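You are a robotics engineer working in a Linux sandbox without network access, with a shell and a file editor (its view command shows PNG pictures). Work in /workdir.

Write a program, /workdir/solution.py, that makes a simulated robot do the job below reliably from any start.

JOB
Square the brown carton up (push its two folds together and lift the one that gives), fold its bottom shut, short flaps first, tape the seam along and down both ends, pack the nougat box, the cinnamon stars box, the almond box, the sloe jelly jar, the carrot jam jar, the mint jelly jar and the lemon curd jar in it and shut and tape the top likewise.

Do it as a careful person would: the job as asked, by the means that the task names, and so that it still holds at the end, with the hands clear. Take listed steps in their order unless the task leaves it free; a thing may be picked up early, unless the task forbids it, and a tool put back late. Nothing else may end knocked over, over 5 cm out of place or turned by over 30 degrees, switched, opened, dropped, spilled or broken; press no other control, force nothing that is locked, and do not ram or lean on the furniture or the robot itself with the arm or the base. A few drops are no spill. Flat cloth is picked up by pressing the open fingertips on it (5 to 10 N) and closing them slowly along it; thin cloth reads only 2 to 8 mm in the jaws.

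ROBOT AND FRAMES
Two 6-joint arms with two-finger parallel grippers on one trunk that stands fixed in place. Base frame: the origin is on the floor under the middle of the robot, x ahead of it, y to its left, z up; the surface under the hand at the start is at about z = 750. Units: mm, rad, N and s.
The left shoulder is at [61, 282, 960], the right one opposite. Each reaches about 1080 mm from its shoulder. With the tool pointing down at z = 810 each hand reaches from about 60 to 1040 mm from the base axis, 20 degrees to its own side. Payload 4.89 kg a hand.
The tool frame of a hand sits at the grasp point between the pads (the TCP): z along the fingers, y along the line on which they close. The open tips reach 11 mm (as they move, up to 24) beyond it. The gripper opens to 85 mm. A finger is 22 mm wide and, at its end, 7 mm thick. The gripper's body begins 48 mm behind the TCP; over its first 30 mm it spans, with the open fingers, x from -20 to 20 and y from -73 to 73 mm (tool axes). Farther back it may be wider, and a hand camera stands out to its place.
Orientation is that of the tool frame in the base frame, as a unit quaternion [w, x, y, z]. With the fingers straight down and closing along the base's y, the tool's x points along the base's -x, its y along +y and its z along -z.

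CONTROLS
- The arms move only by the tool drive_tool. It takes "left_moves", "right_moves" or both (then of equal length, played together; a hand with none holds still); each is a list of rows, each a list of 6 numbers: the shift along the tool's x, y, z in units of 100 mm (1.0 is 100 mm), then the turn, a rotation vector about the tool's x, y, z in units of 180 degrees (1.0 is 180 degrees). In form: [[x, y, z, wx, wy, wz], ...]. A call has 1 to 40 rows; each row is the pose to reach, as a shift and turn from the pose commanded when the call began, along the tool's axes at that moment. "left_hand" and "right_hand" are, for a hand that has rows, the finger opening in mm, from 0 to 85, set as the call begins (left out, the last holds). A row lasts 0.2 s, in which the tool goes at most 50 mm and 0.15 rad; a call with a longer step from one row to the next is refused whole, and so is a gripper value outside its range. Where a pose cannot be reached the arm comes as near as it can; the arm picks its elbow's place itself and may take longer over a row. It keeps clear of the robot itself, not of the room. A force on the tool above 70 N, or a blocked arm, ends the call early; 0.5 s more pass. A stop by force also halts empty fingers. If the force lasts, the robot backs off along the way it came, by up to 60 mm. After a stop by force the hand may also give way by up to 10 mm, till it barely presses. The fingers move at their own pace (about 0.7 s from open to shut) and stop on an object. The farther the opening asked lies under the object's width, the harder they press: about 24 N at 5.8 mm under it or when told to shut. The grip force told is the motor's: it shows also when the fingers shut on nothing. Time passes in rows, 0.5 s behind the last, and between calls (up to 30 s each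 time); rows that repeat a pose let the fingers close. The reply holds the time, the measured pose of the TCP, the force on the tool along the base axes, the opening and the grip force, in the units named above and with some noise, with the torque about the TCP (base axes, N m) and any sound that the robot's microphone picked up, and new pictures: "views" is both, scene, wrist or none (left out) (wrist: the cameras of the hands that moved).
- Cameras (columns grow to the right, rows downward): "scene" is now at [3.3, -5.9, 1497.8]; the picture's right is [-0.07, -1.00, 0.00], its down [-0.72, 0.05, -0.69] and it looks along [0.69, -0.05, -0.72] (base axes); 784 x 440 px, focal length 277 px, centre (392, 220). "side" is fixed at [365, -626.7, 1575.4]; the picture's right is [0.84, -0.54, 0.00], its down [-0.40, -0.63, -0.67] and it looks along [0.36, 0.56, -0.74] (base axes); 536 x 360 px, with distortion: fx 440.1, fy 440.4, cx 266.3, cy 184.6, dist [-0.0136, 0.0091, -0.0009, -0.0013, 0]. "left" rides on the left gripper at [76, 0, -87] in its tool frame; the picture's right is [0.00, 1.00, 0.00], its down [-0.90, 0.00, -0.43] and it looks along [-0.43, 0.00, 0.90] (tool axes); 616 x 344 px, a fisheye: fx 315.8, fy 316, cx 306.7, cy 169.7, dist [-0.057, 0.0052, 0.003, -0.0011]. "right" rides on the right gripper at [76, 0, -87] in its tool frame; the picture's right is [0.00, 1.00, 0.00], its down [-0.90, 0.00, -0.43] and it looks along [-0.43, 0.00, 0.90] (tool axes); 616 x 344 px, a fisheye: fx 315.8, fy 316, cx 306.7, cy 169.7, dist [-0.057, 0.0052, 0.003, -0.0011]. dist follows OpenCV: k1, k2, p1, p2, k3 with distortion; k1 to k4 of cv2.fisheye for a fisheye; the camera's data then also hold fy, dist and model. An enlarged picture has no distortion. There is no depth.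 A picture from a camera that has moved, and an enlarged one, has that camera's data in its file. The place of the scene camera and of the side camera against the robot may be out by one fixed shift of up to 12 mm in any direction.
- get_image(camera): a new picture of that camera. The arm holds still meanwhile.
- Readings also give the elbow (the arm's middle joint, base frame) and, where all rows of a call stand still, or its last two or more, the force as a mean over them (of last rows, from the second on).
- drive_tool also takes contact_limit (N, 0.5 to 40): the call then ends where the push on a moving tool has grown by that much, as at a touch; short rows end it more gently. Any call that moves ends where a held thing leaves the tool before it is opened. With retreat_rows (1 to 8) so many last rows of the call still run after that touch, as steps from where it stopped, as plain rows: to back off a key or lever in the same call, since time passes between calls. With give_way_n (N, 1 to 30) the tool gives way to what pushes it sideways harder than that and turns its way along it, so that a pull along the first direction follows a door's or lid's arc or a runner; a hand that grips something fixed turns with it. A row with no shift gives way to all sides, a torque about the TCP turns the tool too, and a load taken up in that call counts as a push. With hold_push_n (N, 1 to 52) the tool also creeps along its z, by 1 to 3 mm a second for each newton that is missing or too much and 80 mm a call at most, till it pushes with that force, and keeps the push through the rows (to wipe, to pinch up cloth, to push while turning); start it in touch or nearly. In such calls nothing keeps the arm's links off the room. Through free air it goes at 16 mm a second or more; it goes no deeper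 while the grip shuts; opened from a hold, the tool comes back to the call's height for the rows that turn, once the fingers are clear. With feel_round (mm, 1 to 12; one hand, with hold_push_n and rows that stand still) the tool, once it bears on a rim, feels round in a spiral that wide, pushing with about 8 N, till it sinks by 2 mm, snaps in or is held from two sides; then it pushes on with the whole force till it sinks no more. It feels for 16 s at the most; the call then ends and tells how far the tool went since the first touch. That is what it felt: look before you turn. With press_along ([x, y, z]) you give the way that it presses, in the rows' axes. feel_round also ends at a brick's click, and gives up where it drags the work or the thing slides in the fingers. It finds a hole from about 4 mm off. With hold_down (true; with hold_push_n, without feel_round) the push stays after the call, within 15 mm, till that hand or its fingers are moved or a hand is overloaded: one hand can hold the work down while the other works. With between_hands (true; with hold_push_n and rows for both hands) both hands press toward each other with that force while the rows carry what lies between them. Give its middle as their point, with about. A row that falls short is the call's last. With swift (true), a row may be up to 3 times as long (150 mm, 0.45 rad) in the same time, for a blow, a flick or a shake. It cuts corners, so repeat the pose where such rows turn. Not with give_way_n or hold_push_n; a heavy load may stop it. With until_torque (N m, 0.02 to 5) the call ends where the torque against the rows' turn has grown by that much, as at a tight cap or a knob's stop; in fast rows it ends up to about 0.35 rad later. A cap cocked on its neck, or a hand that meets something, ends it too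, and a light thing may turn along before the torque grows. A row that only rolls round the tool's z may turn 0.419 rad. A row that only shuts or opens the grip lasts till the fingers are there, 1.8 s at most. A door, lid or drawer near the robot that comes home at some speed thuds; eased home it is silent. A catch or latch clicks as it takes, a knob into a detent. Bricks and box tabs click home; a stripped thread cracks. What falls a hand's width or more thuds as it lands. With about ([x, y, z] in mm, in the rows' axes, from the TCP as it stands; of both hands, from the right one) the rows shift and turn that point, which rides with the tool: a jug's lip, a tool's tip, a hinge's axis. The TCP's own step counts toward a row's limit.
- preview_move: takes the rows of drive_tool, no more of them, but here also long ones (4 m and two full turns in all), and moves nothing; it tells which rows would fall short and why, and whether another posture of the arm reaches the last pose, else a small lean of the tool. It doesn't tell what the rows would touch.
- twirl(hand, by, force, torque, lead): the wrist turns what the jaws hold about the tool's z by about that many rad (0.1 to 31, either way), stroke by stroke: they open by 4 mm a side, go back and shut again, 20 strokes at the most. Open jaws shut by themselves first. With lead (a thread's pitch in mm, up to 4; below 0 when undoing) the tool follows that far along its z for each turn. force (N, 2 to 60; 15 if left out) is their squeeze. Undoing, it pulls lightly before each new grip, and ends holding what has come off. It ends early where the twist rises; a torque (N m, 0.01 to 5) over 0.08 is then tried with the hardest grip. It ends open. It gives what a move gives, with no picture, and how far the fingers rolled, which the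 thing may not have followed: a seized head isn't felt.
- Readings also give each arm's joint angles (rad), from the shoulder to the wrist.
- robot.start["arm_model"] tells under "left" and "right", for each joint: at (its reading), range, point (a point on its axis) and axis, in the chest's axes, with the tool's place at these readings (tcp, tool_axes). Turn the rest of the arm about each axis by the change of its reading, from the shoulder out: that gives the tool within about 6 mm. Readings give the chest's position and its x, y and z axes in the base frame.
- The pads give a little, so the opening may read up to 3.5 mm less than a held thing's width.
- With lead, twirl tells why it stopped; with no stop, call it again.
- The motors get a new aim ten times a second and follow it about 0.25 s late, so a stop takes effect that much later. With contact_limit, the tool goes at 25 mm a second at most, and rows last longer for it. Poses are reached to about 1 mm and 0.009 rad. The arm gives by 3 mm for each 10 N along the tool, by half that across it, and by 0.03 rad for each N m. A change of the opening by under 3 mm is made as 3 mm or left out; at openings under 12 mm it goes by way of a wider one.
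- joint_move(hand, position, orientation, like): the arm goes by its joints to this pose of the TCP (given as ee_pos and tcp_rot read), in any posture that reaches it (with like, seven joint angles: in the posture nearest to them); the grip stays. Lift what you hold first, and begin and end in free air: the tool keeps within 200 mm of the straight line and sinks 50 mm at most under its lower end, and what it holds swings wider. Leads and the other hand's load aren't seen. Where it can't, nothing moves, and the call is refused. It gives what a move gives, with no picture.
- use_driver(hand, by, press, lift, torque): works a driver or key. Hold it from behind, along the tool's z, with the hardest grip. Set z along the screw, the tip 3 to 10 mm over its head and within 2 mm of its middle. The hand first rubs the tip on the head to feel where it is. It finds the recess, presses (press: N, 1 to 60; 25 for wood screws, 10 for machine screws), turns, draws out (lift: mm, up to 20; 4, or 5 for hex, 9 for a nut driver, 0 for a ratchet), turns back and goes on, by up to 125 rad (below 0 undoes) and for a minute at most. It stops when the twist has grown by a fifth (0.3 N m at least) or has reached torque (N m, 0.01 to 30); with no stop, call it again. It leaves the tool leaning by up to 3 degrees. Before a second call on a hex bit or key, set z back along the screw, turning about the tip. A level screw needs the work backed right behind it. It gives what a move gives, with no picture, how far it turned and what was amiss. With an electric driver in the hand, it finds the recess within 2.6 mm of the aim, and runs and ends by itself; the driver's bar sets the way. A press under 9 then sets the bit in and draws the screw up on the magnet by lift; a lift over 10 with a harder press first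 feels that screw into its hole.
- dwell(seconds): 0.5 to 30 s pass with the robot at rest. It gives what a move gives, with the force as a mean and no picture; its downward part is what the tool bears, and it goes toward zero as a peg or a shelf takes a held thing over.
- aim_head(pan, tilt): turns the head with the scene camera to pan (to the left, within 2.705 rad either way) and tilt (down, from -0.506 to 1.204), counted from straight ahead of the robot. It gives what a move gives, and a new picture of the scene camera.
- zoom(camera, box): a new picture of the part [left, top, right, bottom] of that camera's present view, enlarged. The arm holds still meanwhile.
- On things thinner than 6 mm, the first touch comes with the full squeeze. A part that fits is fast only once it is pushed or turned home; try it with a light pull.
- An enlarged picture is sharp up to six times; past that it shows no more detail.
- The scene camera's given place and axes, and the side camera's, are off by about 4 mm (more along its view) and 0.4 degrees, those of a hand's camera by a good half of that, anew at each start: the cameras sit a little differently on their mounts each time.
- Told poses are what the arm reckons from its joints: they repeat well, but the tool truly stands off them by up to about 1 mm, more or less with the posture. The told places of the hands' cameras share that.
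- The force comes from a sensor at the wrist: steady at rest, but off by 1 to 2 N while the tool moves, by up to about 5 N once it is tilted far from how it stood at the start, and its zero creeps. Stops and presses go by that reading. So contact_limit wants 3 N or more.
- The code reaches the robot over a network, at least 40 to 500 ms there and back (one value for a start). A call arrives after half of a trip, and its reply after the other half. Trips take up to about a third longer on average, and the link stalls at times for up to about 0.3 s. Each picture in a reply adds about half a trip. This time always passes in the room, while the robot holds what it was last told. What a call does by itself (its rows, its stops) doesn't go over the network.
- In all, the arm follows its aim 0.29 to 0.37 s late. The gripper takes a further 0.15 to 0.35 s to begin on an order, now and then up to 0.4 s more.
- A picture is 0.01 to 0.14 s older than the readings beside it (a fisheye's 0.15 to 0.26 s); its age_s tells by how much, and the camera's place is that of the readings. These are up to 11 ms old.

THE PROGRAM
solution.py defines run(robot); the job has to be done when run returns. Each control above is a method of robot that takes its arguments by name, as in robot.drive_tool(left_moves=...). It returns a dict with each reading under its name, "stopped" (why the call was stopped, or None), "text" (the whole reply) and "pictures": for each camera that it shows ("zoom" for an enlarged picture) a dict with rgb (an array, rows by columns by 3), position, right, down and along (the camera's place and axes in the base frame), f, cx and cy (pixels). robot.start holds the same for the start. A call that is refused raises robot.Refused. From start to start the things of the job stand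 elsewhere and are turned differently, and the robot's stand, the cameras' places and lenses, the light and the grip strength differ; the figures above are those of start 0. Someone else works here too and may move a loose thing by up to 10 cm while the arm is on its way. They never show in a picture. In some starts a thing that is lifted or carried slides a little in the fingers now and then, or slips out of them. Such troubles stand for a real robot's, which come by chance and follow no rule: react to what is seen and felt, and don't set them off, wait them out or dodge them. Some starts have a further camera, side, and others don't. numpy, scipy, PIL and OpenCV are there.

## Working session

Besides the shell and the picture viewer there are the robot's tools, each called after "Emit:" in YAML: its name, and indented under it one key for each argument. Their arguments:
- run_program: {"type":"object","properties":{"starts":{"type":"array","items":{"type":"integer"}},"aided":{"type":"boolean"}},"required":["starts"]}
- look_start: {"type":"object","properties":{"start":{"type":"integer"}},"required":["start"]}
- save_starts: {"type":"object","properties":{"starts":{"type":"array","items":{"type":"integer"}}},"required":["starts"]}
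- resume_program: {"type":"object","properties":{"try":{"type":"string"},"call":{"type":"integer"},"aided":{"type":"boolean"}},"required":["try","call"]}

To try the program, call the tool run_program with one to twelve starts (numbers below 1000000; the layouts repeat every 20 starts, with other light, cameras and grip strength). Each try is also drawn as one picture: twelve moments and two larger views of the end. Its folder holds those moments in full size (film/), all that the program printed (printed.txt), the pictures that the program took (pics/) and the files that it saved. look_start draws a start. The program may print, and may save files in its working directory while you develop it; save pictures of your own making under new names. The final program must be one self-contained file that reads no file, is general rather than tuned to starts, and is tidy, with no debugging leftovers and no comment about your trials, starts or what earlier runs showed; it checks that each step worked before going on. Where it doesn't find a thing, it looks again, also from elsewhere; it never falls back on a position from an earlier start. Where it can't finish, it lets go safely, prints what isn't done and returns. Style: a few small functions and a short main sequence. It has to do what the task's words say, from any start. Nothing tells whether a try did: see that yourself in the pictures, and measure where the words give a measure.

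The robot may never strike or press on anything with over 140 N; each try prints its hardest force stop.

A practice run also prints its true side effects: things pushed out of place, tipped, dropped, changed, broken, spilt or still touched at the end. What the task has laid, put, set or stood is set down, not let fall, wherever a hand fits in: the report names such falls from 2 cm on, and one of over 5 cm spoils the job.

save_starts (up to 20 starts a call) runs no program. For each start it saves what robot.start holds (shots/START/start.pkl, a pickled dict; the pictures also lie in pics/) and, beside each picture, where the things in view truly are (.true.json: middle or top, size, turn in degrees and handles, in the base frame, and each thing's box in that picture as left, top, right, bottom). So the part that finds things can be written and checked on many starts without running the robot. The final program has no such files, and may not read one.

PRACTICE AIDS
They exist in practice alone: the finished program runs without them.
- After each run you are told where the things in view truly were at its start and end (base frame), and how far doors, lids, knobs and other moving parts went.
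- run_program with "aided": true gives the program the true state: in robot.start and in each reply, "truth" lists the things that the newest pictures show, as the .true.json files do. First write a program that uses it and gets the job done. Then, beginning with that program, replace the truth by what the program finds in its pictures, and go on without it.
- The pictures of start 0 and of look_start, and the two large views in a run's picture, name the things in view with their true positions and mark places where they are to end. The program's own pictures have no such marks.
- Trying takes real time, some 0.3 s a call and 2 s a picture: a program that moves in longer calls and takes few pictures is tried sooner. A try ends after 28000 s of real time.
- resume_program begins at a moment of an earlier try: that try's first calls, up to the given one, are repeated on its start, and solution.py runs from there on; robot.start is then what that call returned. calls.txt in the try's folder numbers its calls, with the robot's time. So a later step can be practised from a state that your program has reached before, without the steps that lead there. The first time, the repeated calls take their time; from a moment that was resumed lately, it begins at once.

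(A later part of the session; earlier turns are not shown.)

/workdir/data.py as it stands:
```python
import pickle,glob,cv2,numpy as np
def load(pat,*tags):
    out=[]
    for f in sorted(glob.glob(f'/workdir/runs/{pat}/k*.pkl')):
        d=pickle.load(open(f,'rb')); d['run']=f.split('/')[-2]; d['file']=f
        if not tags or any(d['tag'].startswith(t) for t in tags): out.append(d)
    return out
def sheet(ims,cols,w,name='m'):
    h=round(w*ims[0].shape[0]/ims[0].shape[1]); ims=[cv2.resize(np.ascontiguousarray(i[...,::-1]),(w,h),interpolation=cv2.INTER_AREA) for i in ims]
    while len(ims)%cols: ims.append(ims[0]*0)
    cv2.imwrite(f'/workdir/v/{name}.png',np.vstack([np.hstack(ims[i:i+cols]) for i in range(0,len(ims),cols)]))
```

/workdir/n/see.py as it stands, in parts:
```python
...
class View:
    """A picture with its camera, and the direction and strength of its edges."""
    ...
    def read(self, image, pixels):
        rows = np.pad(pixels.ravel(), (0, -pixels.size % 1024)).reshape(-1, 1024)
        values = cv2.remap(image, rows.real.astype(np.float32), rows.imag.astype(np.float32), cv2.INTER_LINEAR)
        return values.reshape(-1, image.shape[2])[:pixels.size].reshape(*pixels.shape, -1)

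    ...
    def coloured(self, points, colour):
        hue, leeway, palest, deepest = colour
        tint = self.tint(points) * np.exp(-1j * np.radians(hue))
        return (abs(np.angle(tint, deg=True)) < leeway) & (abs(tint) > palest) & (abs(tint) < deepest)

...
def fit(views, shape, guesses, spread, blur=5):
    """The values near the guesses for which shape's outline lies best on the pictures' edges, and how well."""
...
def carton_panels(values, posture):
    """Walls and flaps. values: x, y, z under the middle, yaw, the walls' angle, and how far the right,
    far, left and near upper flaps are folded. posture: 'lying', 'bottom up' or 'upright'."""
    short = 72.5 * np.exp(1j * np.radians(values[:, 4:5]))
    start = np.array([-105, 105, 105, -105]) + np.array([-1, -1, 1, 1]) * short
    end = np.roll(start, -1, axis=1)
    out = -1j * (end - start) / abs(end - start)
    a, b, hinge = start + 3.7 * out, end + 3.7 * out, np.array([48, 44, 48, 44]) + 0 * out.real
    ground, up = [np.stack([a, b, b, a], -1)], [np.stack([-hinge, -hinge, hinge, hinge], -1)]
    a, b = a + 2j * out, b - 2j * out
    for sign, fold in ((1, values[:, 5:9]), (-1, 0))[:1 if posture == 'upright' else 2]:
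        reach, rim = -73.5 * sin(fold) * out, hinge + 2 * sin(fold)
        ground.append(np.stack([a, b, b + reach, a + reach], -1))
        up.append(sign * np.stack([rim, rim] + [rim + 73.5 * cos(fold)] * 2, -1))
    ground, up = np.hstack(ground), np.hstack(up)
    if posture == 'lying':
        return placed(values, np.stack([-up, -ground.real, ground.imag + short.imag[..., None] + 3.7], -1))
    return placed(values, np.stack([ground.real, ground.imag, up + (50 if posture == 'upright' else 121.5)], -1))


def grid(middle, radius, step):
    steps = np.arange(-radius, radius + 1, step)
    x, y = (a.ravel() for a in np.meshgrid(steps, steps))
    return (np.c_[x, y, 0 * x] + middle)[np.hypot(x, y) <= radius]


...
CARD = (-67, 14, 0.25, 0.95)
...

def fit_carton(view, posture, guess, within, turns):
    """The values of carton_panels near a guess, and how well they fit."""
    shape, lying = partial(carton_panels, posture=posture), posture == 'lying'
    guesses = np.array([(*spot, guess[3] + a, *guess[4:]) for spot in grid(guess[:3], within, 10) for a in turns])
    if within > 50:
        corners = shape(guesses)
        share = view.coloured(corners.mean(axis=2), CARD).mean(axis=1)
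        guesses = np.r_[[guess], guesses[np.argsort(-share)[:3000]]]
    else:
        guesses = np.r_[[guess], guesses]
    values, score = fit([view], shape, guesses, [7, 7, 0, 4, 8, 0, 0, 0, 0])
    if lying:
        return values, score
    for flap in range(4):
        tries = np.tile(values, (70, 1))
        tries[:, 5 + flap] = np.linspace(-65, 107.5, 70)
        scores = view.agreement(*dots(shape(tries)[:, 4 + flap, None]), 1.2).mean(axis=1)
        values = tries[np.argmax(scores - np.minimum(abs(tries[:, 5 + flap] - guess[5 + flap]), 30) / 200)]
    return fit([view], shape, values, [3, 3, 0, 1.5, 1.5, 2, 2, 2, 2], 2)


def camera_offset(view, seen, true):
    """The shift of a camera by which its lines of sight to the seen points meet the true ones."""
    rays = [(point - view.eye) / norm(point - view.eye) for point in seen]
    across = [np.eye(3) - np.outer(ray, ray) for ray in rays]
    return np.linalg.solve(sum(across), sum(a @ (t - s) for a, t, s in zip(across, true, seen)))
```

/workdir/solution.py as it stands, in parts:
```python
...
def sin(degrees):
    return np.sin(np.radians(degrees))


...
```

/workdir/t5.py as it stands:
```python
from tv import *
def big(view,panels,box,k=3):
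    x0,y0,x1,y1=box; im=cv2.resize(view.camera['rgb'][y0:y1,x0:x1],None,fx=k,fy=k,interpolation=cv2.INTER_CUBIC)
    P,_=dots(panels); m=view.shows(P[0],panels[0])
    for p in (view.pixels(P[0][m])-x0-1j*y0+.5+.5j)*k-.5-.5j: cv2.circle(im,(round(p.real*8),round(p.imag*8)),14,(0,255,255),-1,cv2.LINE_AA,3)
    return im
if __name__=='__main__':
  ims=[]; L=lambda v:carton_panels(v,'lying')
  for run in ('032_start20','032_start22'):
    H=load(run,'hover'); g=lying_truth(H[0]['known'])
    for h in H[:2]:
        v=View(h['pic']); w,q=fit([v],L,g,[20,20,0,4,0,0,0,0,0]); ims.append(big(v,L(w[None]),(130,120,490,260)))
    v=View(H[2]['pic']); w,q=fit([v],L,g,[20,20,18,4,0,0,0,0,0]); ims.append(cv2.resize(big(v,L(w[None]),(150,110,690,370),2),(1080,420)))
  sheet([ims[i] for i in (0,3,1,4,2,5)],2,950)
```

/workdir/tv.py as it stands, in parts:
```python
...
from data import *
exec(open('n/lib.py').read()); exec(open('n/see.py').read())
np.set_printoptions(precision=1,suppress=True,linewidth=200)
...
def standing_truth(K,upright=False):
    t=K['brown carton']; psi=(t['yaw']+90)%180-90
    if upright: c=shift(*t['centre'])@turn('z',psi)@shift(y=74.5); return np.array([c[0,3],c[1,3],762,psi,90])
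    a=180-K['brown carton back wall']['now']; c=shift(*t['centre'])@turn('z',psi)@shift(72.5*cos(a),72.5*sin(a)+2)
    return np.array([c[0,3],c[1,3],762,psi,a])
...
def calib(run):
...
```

```bash
cd /workdir && cat > t11.py <<'E'
from tv import *
from t5 import big
o=np.array([1,7.5,7]); ims=[]
d=load('030*','boxes')[0]; v=View(d['pic'],o); g=standing_truth(d['known'],True); print(g,d['known']['brown carton'],d['known'].get('brown carton inside'))
ims.append(big(v,carton_panels(np.array([[*g,-35,0,-35,0]]),'upright'),(220,60,580,410),3))
d=load('030*','far')[0]; v=View(d['pic']); g=standing_truth(load('030*','end')[0]['known'],True)
ims.append(big(v,carton_panels(np.array([[*g,90,90,90,90]]),'upright'),(190,100,370,275),6))
sheet(ims,2,900)
E
python3 t11.py
```

```text
[598.    9.5 762.    0.   90. ] {'name': 'brown carton', 'centre': [598.0, -65.0, 812.0], 'size': [210.0, 96.0, 4.0], 'yaw': 180.0, 'tilt': 90, 'foot_top_z': [764.0, 860.0]} None
```

View /workdir/v/m.png

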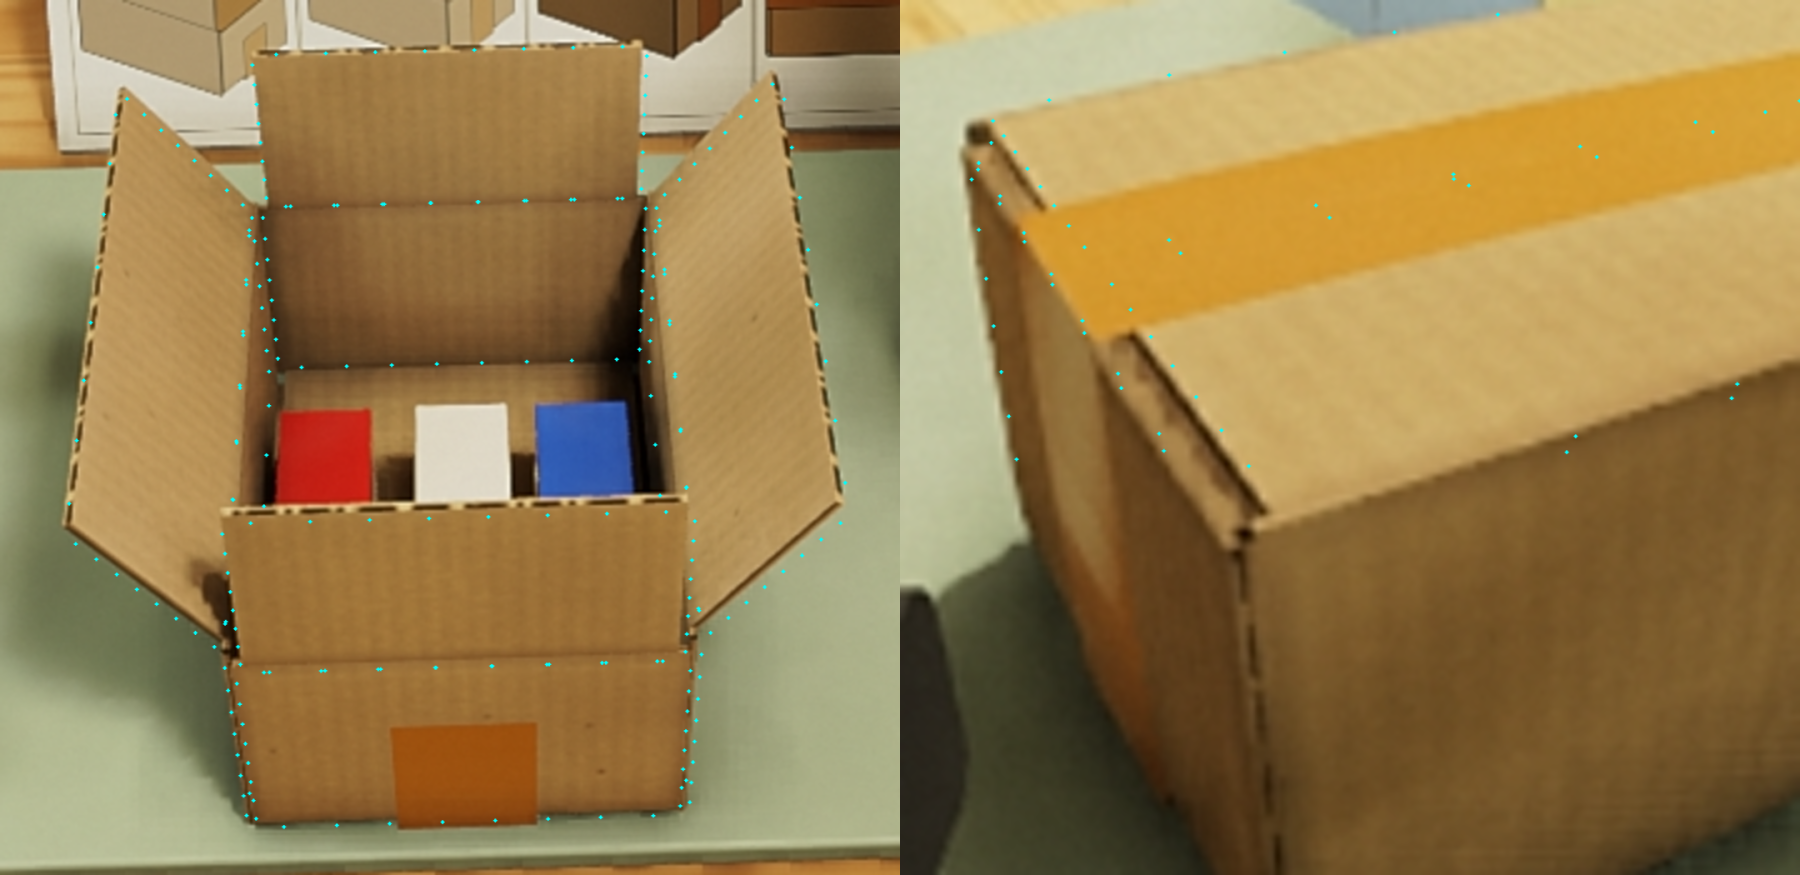

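```bash
cd /workdir && python3 - <<'E'
s=open('n/see.py').read()
a=s.index("def fit_carton("); b=s.index("def camera_offset")
s=s[:a]+'''def fit_carton(view, posture, guess, within, turns):
    """The values of carton_panels near a guess, and how well they fit."""
    shape = partial(carton_panels, posture=posture)
    guesses = np.array([(*spot, guess[3] + a, *guess[4:]) for spot in grid(guess[:3], within, 10) for a in turns])
    brown = view.coloured(shape(guesses).mean(axis=2), CARD).mean(axis=1)
    values, _ = fit([view], shape, np.r_[[guess], guesses[np.argsort(-brown)[:3000]]], [7, 7, 0, 4, 8, 0, 0, 0, 0])
    return fit([view], shape, values, [2, 2, 0, 1, 1.5] + [3 * (posture != 'lying')] * 4, 2)


'''+s[b:]
s=s.replace("start + 3.7 * out, end + 3.7 * out","start + OUT * out, end + OUT * out").replace("73.5 *","FL *").replace("+ 3.7], -1","+ OUT], -1")+"OUT,FL=3.7,73.5\n"
open('n/see.py','w').write(s)
E
cat > t10.py <<'E'
from tv import *
import tv
S=[]
for d in load('032*','yawed','shorts','creased'):
    if d['known']['brown carton']['centre'][2]<870: continue
    S.append((d['tag'],View(d['pic'],calib(d['run'])),'bottom up',standing_truth(d['known']),{'yawed':[0,0,0,0],'shorts':[0,95,0,95],'creased':[45,88,50,88]}[d['tag']]))
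for d in load('030*','boxes','packed','taped','end'):
    S.append(('up' if d['tag'] in('boxes','packed') else 'taped',View(d['pic'],[1,7.5,7]),'upright',standing_truth(d['known'],True),[-35,0,-35,0] if d['tag'] in('boxes','packed') else [90]*4))
for tv.OUT,tv.FL in ((3.7,73.5),(2,73.5),(2,75),(2.8,75.5)):
    R={}
    for tag,v,p,g,f in S:
        w,q=fit_carton(v,p,[*(g+[4,-3,0,2,0])[:4],90,*f],10,(-4,0,4)); R.setdefault(tag,[]).append([*(w[:5]-g)[[0,1,3]],q*100])
    print(tv.OUT,tv.FL,*[f'{k} {np.mean(r,0)}±{np.std(r,0)[:3]}'.replace('  ',' ') for k,r in R.items()])
E
python3 t10.py
```

```text
3.7 73.5 yawed [ 1.2 1.  0.6 29.7]±[0.7 1.2 0.6] shorts [ 0.7 -1. -0.3 28.8]±[0.8 0.9 0.6] creased [ 0.7 -0.1 0.1 37.7]±[0.6 0.7 0.5] up [ 3.3 0.9 -0. 28. ]±[1.3 0.8 0.3] taped [ 1. -0.1 -0.3 30.6]±[0. 0. 0.]
2 73.5 yawed [-0.8 0.7 0.5 31.9]±[0.6 0.8 0.4] shorts [-0.9 -0.7 -0.5 31.1]±[0.7 0.8 0.4] creased [-1.2 -0.9 -0.2 32.6]±[0.9 0.8 0.5] up [ 3.6 1.3 0.1 30.4]±[0.5 0.3 0.4] taped [-0.2 1.2 -0.4 26.2]±[0. 0. 0.2]
2 75 yawed [-0.7 0.7 0.5 32.2]±[0.7 0.9 0.5] shorts [-0.6 -0.6 -0.6 30.9]±[0.9 0.7 0.3] creased [-0.6 -0.7 -0.2 32.5]±[0.6 0.5 0.5] up [ 2.6 0.9 0. 29.7]±[1.1 0.6 0.5] taped [-0.  0.7 -0.2 25.6]±[0.2 0.5 0.4]
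2.8 75.5 yawed [ 0.1 0.8 0.6 32. ]±[0.7 1. 0.5] shorts [ 0.3 -0.6 -0.4 31.2]±[0.8 0.6 0.4] creased [ 0.4 -0.2 -0.1 37.6]±[0.6 0.8 0.5] up [ 3.  1.9 0.3 29.6]±[1.2 0.3 0.3] taped [ 0.1 0.1 -0.3 31.5]±[0.1 0. 0. ]
```

```bash
cd /workdir && python3 - <<'E'
s=open('n/see.py').read()
s=s.replace("OUT,FL=3.7,73.5\n","").replace("OUT * out","2.8 * out").replace("FL *","75.5 *").replace("+ OUT], -1","+ 3], -1").replace("hinge + 2 * sin(fold)","hinge + 2 * abs(sin(fold))")
open('n/see.py','w').write(s)
s=open('t10.py').read()
s=s.replace("for tv.OUT,tv.FL in ((3.7,73.5),(2,73.5),(2,75),(2.8,75.5)):","if 1:").replace("tv.OUT,tv.FL,","")
s+='''
ALT={'yawed':[0,95,0,95],'shorts':[0,0,0,0],'creased':[0,95,0,95],'up':[0,0,0,0],'taped':[45,88,50,88]}
R={}
for tag,v,p,g,f in S:
    q=[fit_carton(v,p,[*(g+[10,-8,0,5,0])[:4],90,*ff],30,(-14,-7,0,7,14))[1] for ff in (f,ALT[tag])]; R.setdefault(tag,[]).append('%.0f/%.0f'%(100*q[0],100*q[1]))
for k in R: print(k,*R[k])
'''
open('t10.py','w').write(s)
E
time python3 t10.py; sed -n 1,200p n/see.py | grep -n "" | sed -n 45,110p
```

```text
yawed [-0.  0.7 0.5 32.1]±[0.7 0.9 0.4] shorts [ 0.6 -0.7 -0.4 31.3]±[0.6 0.7 0.4] creased [ 0.4 -0.2 -0.1 37.6]±[0.6 0.8 0.5] up [ 2.3 1.8 0.3 29.4]±[0.8 0.2 0.3] taped [ 0.1 0.1 -0.3 31.5]±[0.1 0. 0. ]
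yawed 33/28 33/29 30/30 30/27 32/29 33/29 34/30 32/29
shorts 32/28 34/31 29/28 32/29 31/28 30/27 30/26 30/27
creased 37/25 39/24 38/25 37/24 39/28 36/23 36/29 38/26
up 31/27 29/24 29/24 28/24 30/27
taped 33/31 36/31
45:
46:    def agreement(self, points, ways, blur):
47:        """How plainly an edge runs through each point along its way; blur in mm."""
48:        pixels = self.pixels(points)
49:        way = (self.pixels(points + ways) - pixels) ** 2
50:        sigma = max(0.5, blur * self.camera['f'] / norm(points.reshape(-1, 3)[0] - self.eye))
51:        edges = self.read(cv2.GaussianBlur(self.edges, (0, 0), sigma), pixels)
52:        return -(edges[..., 0] * way.real + edges[..., 1] * way.imag) / (np.abs(way) + 1e-12)
53:
54:    def shows(self, points, panels):
55:        """Which points are in the picture and behind none of the panels."""
56:        pixels, (height, width) = self.pixels(points), self.edges.shape[:2]
57:        u, v = panels[:, 1] - panels[:, 0], panels[:, -1] - panels[:, 0]
58:        to_panel = np.linalg.pinv(np.stack([u, v, np.cross(u, v)], axis=1))
59:        start, sight = (points - panels[:, :1]) @ to_panel, (self.eye - points) @ to_panel
60:        part = -start[..., 2] / (sight[..., 2] + 1e-15)
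61:        hit = (start + part[..., None] * sight)[..., :2]
62:        hidden = ((part > 0.006) & (np.abs(hit - 0.5).max(axis=-1) < 0.5)).any(axis=0)
63:        return ~hidden & (abs(pixels.real / width - 0.5) < 0.49) & (abs(pixels.imag / height - 0.5) < 0.49)
64:
65:
66:def dots(panels):
67:    """Points along the borders of panels, and the border's direction at each."""
68:    sides = np.roll(panels, -1, axis=-2) - panels
69:    count = 32 // panels.shape[-2]
70:    points = panels[..., None, :] + sides[..., None, :] * (np.arange(count)[:, None] + 0.5) / count
71:    ways = np.broadcast_to(sides[..., None, :] / 50, points.shape)
72:    return points.reshape(len(panels), -1, 3), ways.reshape(len(panels), -1, 3)
73:
74:
75:def fit(views, shape, guesses, spread, blur=5):
76:    """The values near the guesses for which shape's outline lies best on the pictures' edges, and how well."""
77:    random = np.random.default_rng(0)
78:    best, spread = np.atleast_2d(guesses).astype(float), np.array(spread, float)
79:    for stage in range(10):
80:        tries = best[np.arange(len(best) + 400) % len(best)]
81:        mixed = (tries - random.permutation(tries)) * 0.7 * (stage > 0)
82:        tries[len(best):] += (mixed + spread * random.uniform(-1, 1, tries.shape))[len(best):]
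83:        panels = shape(tries)
84:        points, ways = dots(panels)
85:        shown = [view.shows(points[0], panels[0]) for view in views]
86:        scores = np.hstack([view.agreement(points[:, mask], ways[:, mask], blur) if mask.any() else tries[:, :1] * 0
87:                            for view, mask in zip(views, shown)]).mean(axis=1)
88:        best, spread, blur = tries[np.argsort(-scores)[:20]], spread * 0.65, blur * 0.78
89:    return best[0], scores.max()
90:
91:
92:def placed(values, local):
93:    """local moved and turned by each row of values: x, y, z and yaw come first there."""
94:    x, y, z, yaw = values.T[:4, :, None, None]
95:    ground = (local[..., 0] + 1j * local[..., 1]) * np.exp(1j * np.radians(yaw)) + x + 1j * y
96:    return np.stack([ground.real, ground.imag, local[..., 2] + z + 0 * ground.real], axis=-1)
97:
98:
99:def ring(radius):
100:    angles = np.arange(16) * 22.5
101:    return 1.01 * radius * np.c_[cos(angles), sin(angles), 0 * angles]
102:
103:
104:def oblong(length, width):
105:    corners = np.array([(-1, -1, 0), (1, -1, 0), (1, 1, 0), (-1, 1, 0), (-1, -1, 0)]) * [length / 2, width / 2, 0]
106:    return np.concatenate([np.linspace(a, b, 4, endpoint=False) for a, b in zip(corners, corners[1:])])
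107:
108:
109:def carton_panels(values, posture):
110:    """Walls and flaps. values: x, y, z under the middle, yaw, the walls' angle, and how far the right,
real	1m3.962s
user	1m4.167s
sys	0m1.381s
```

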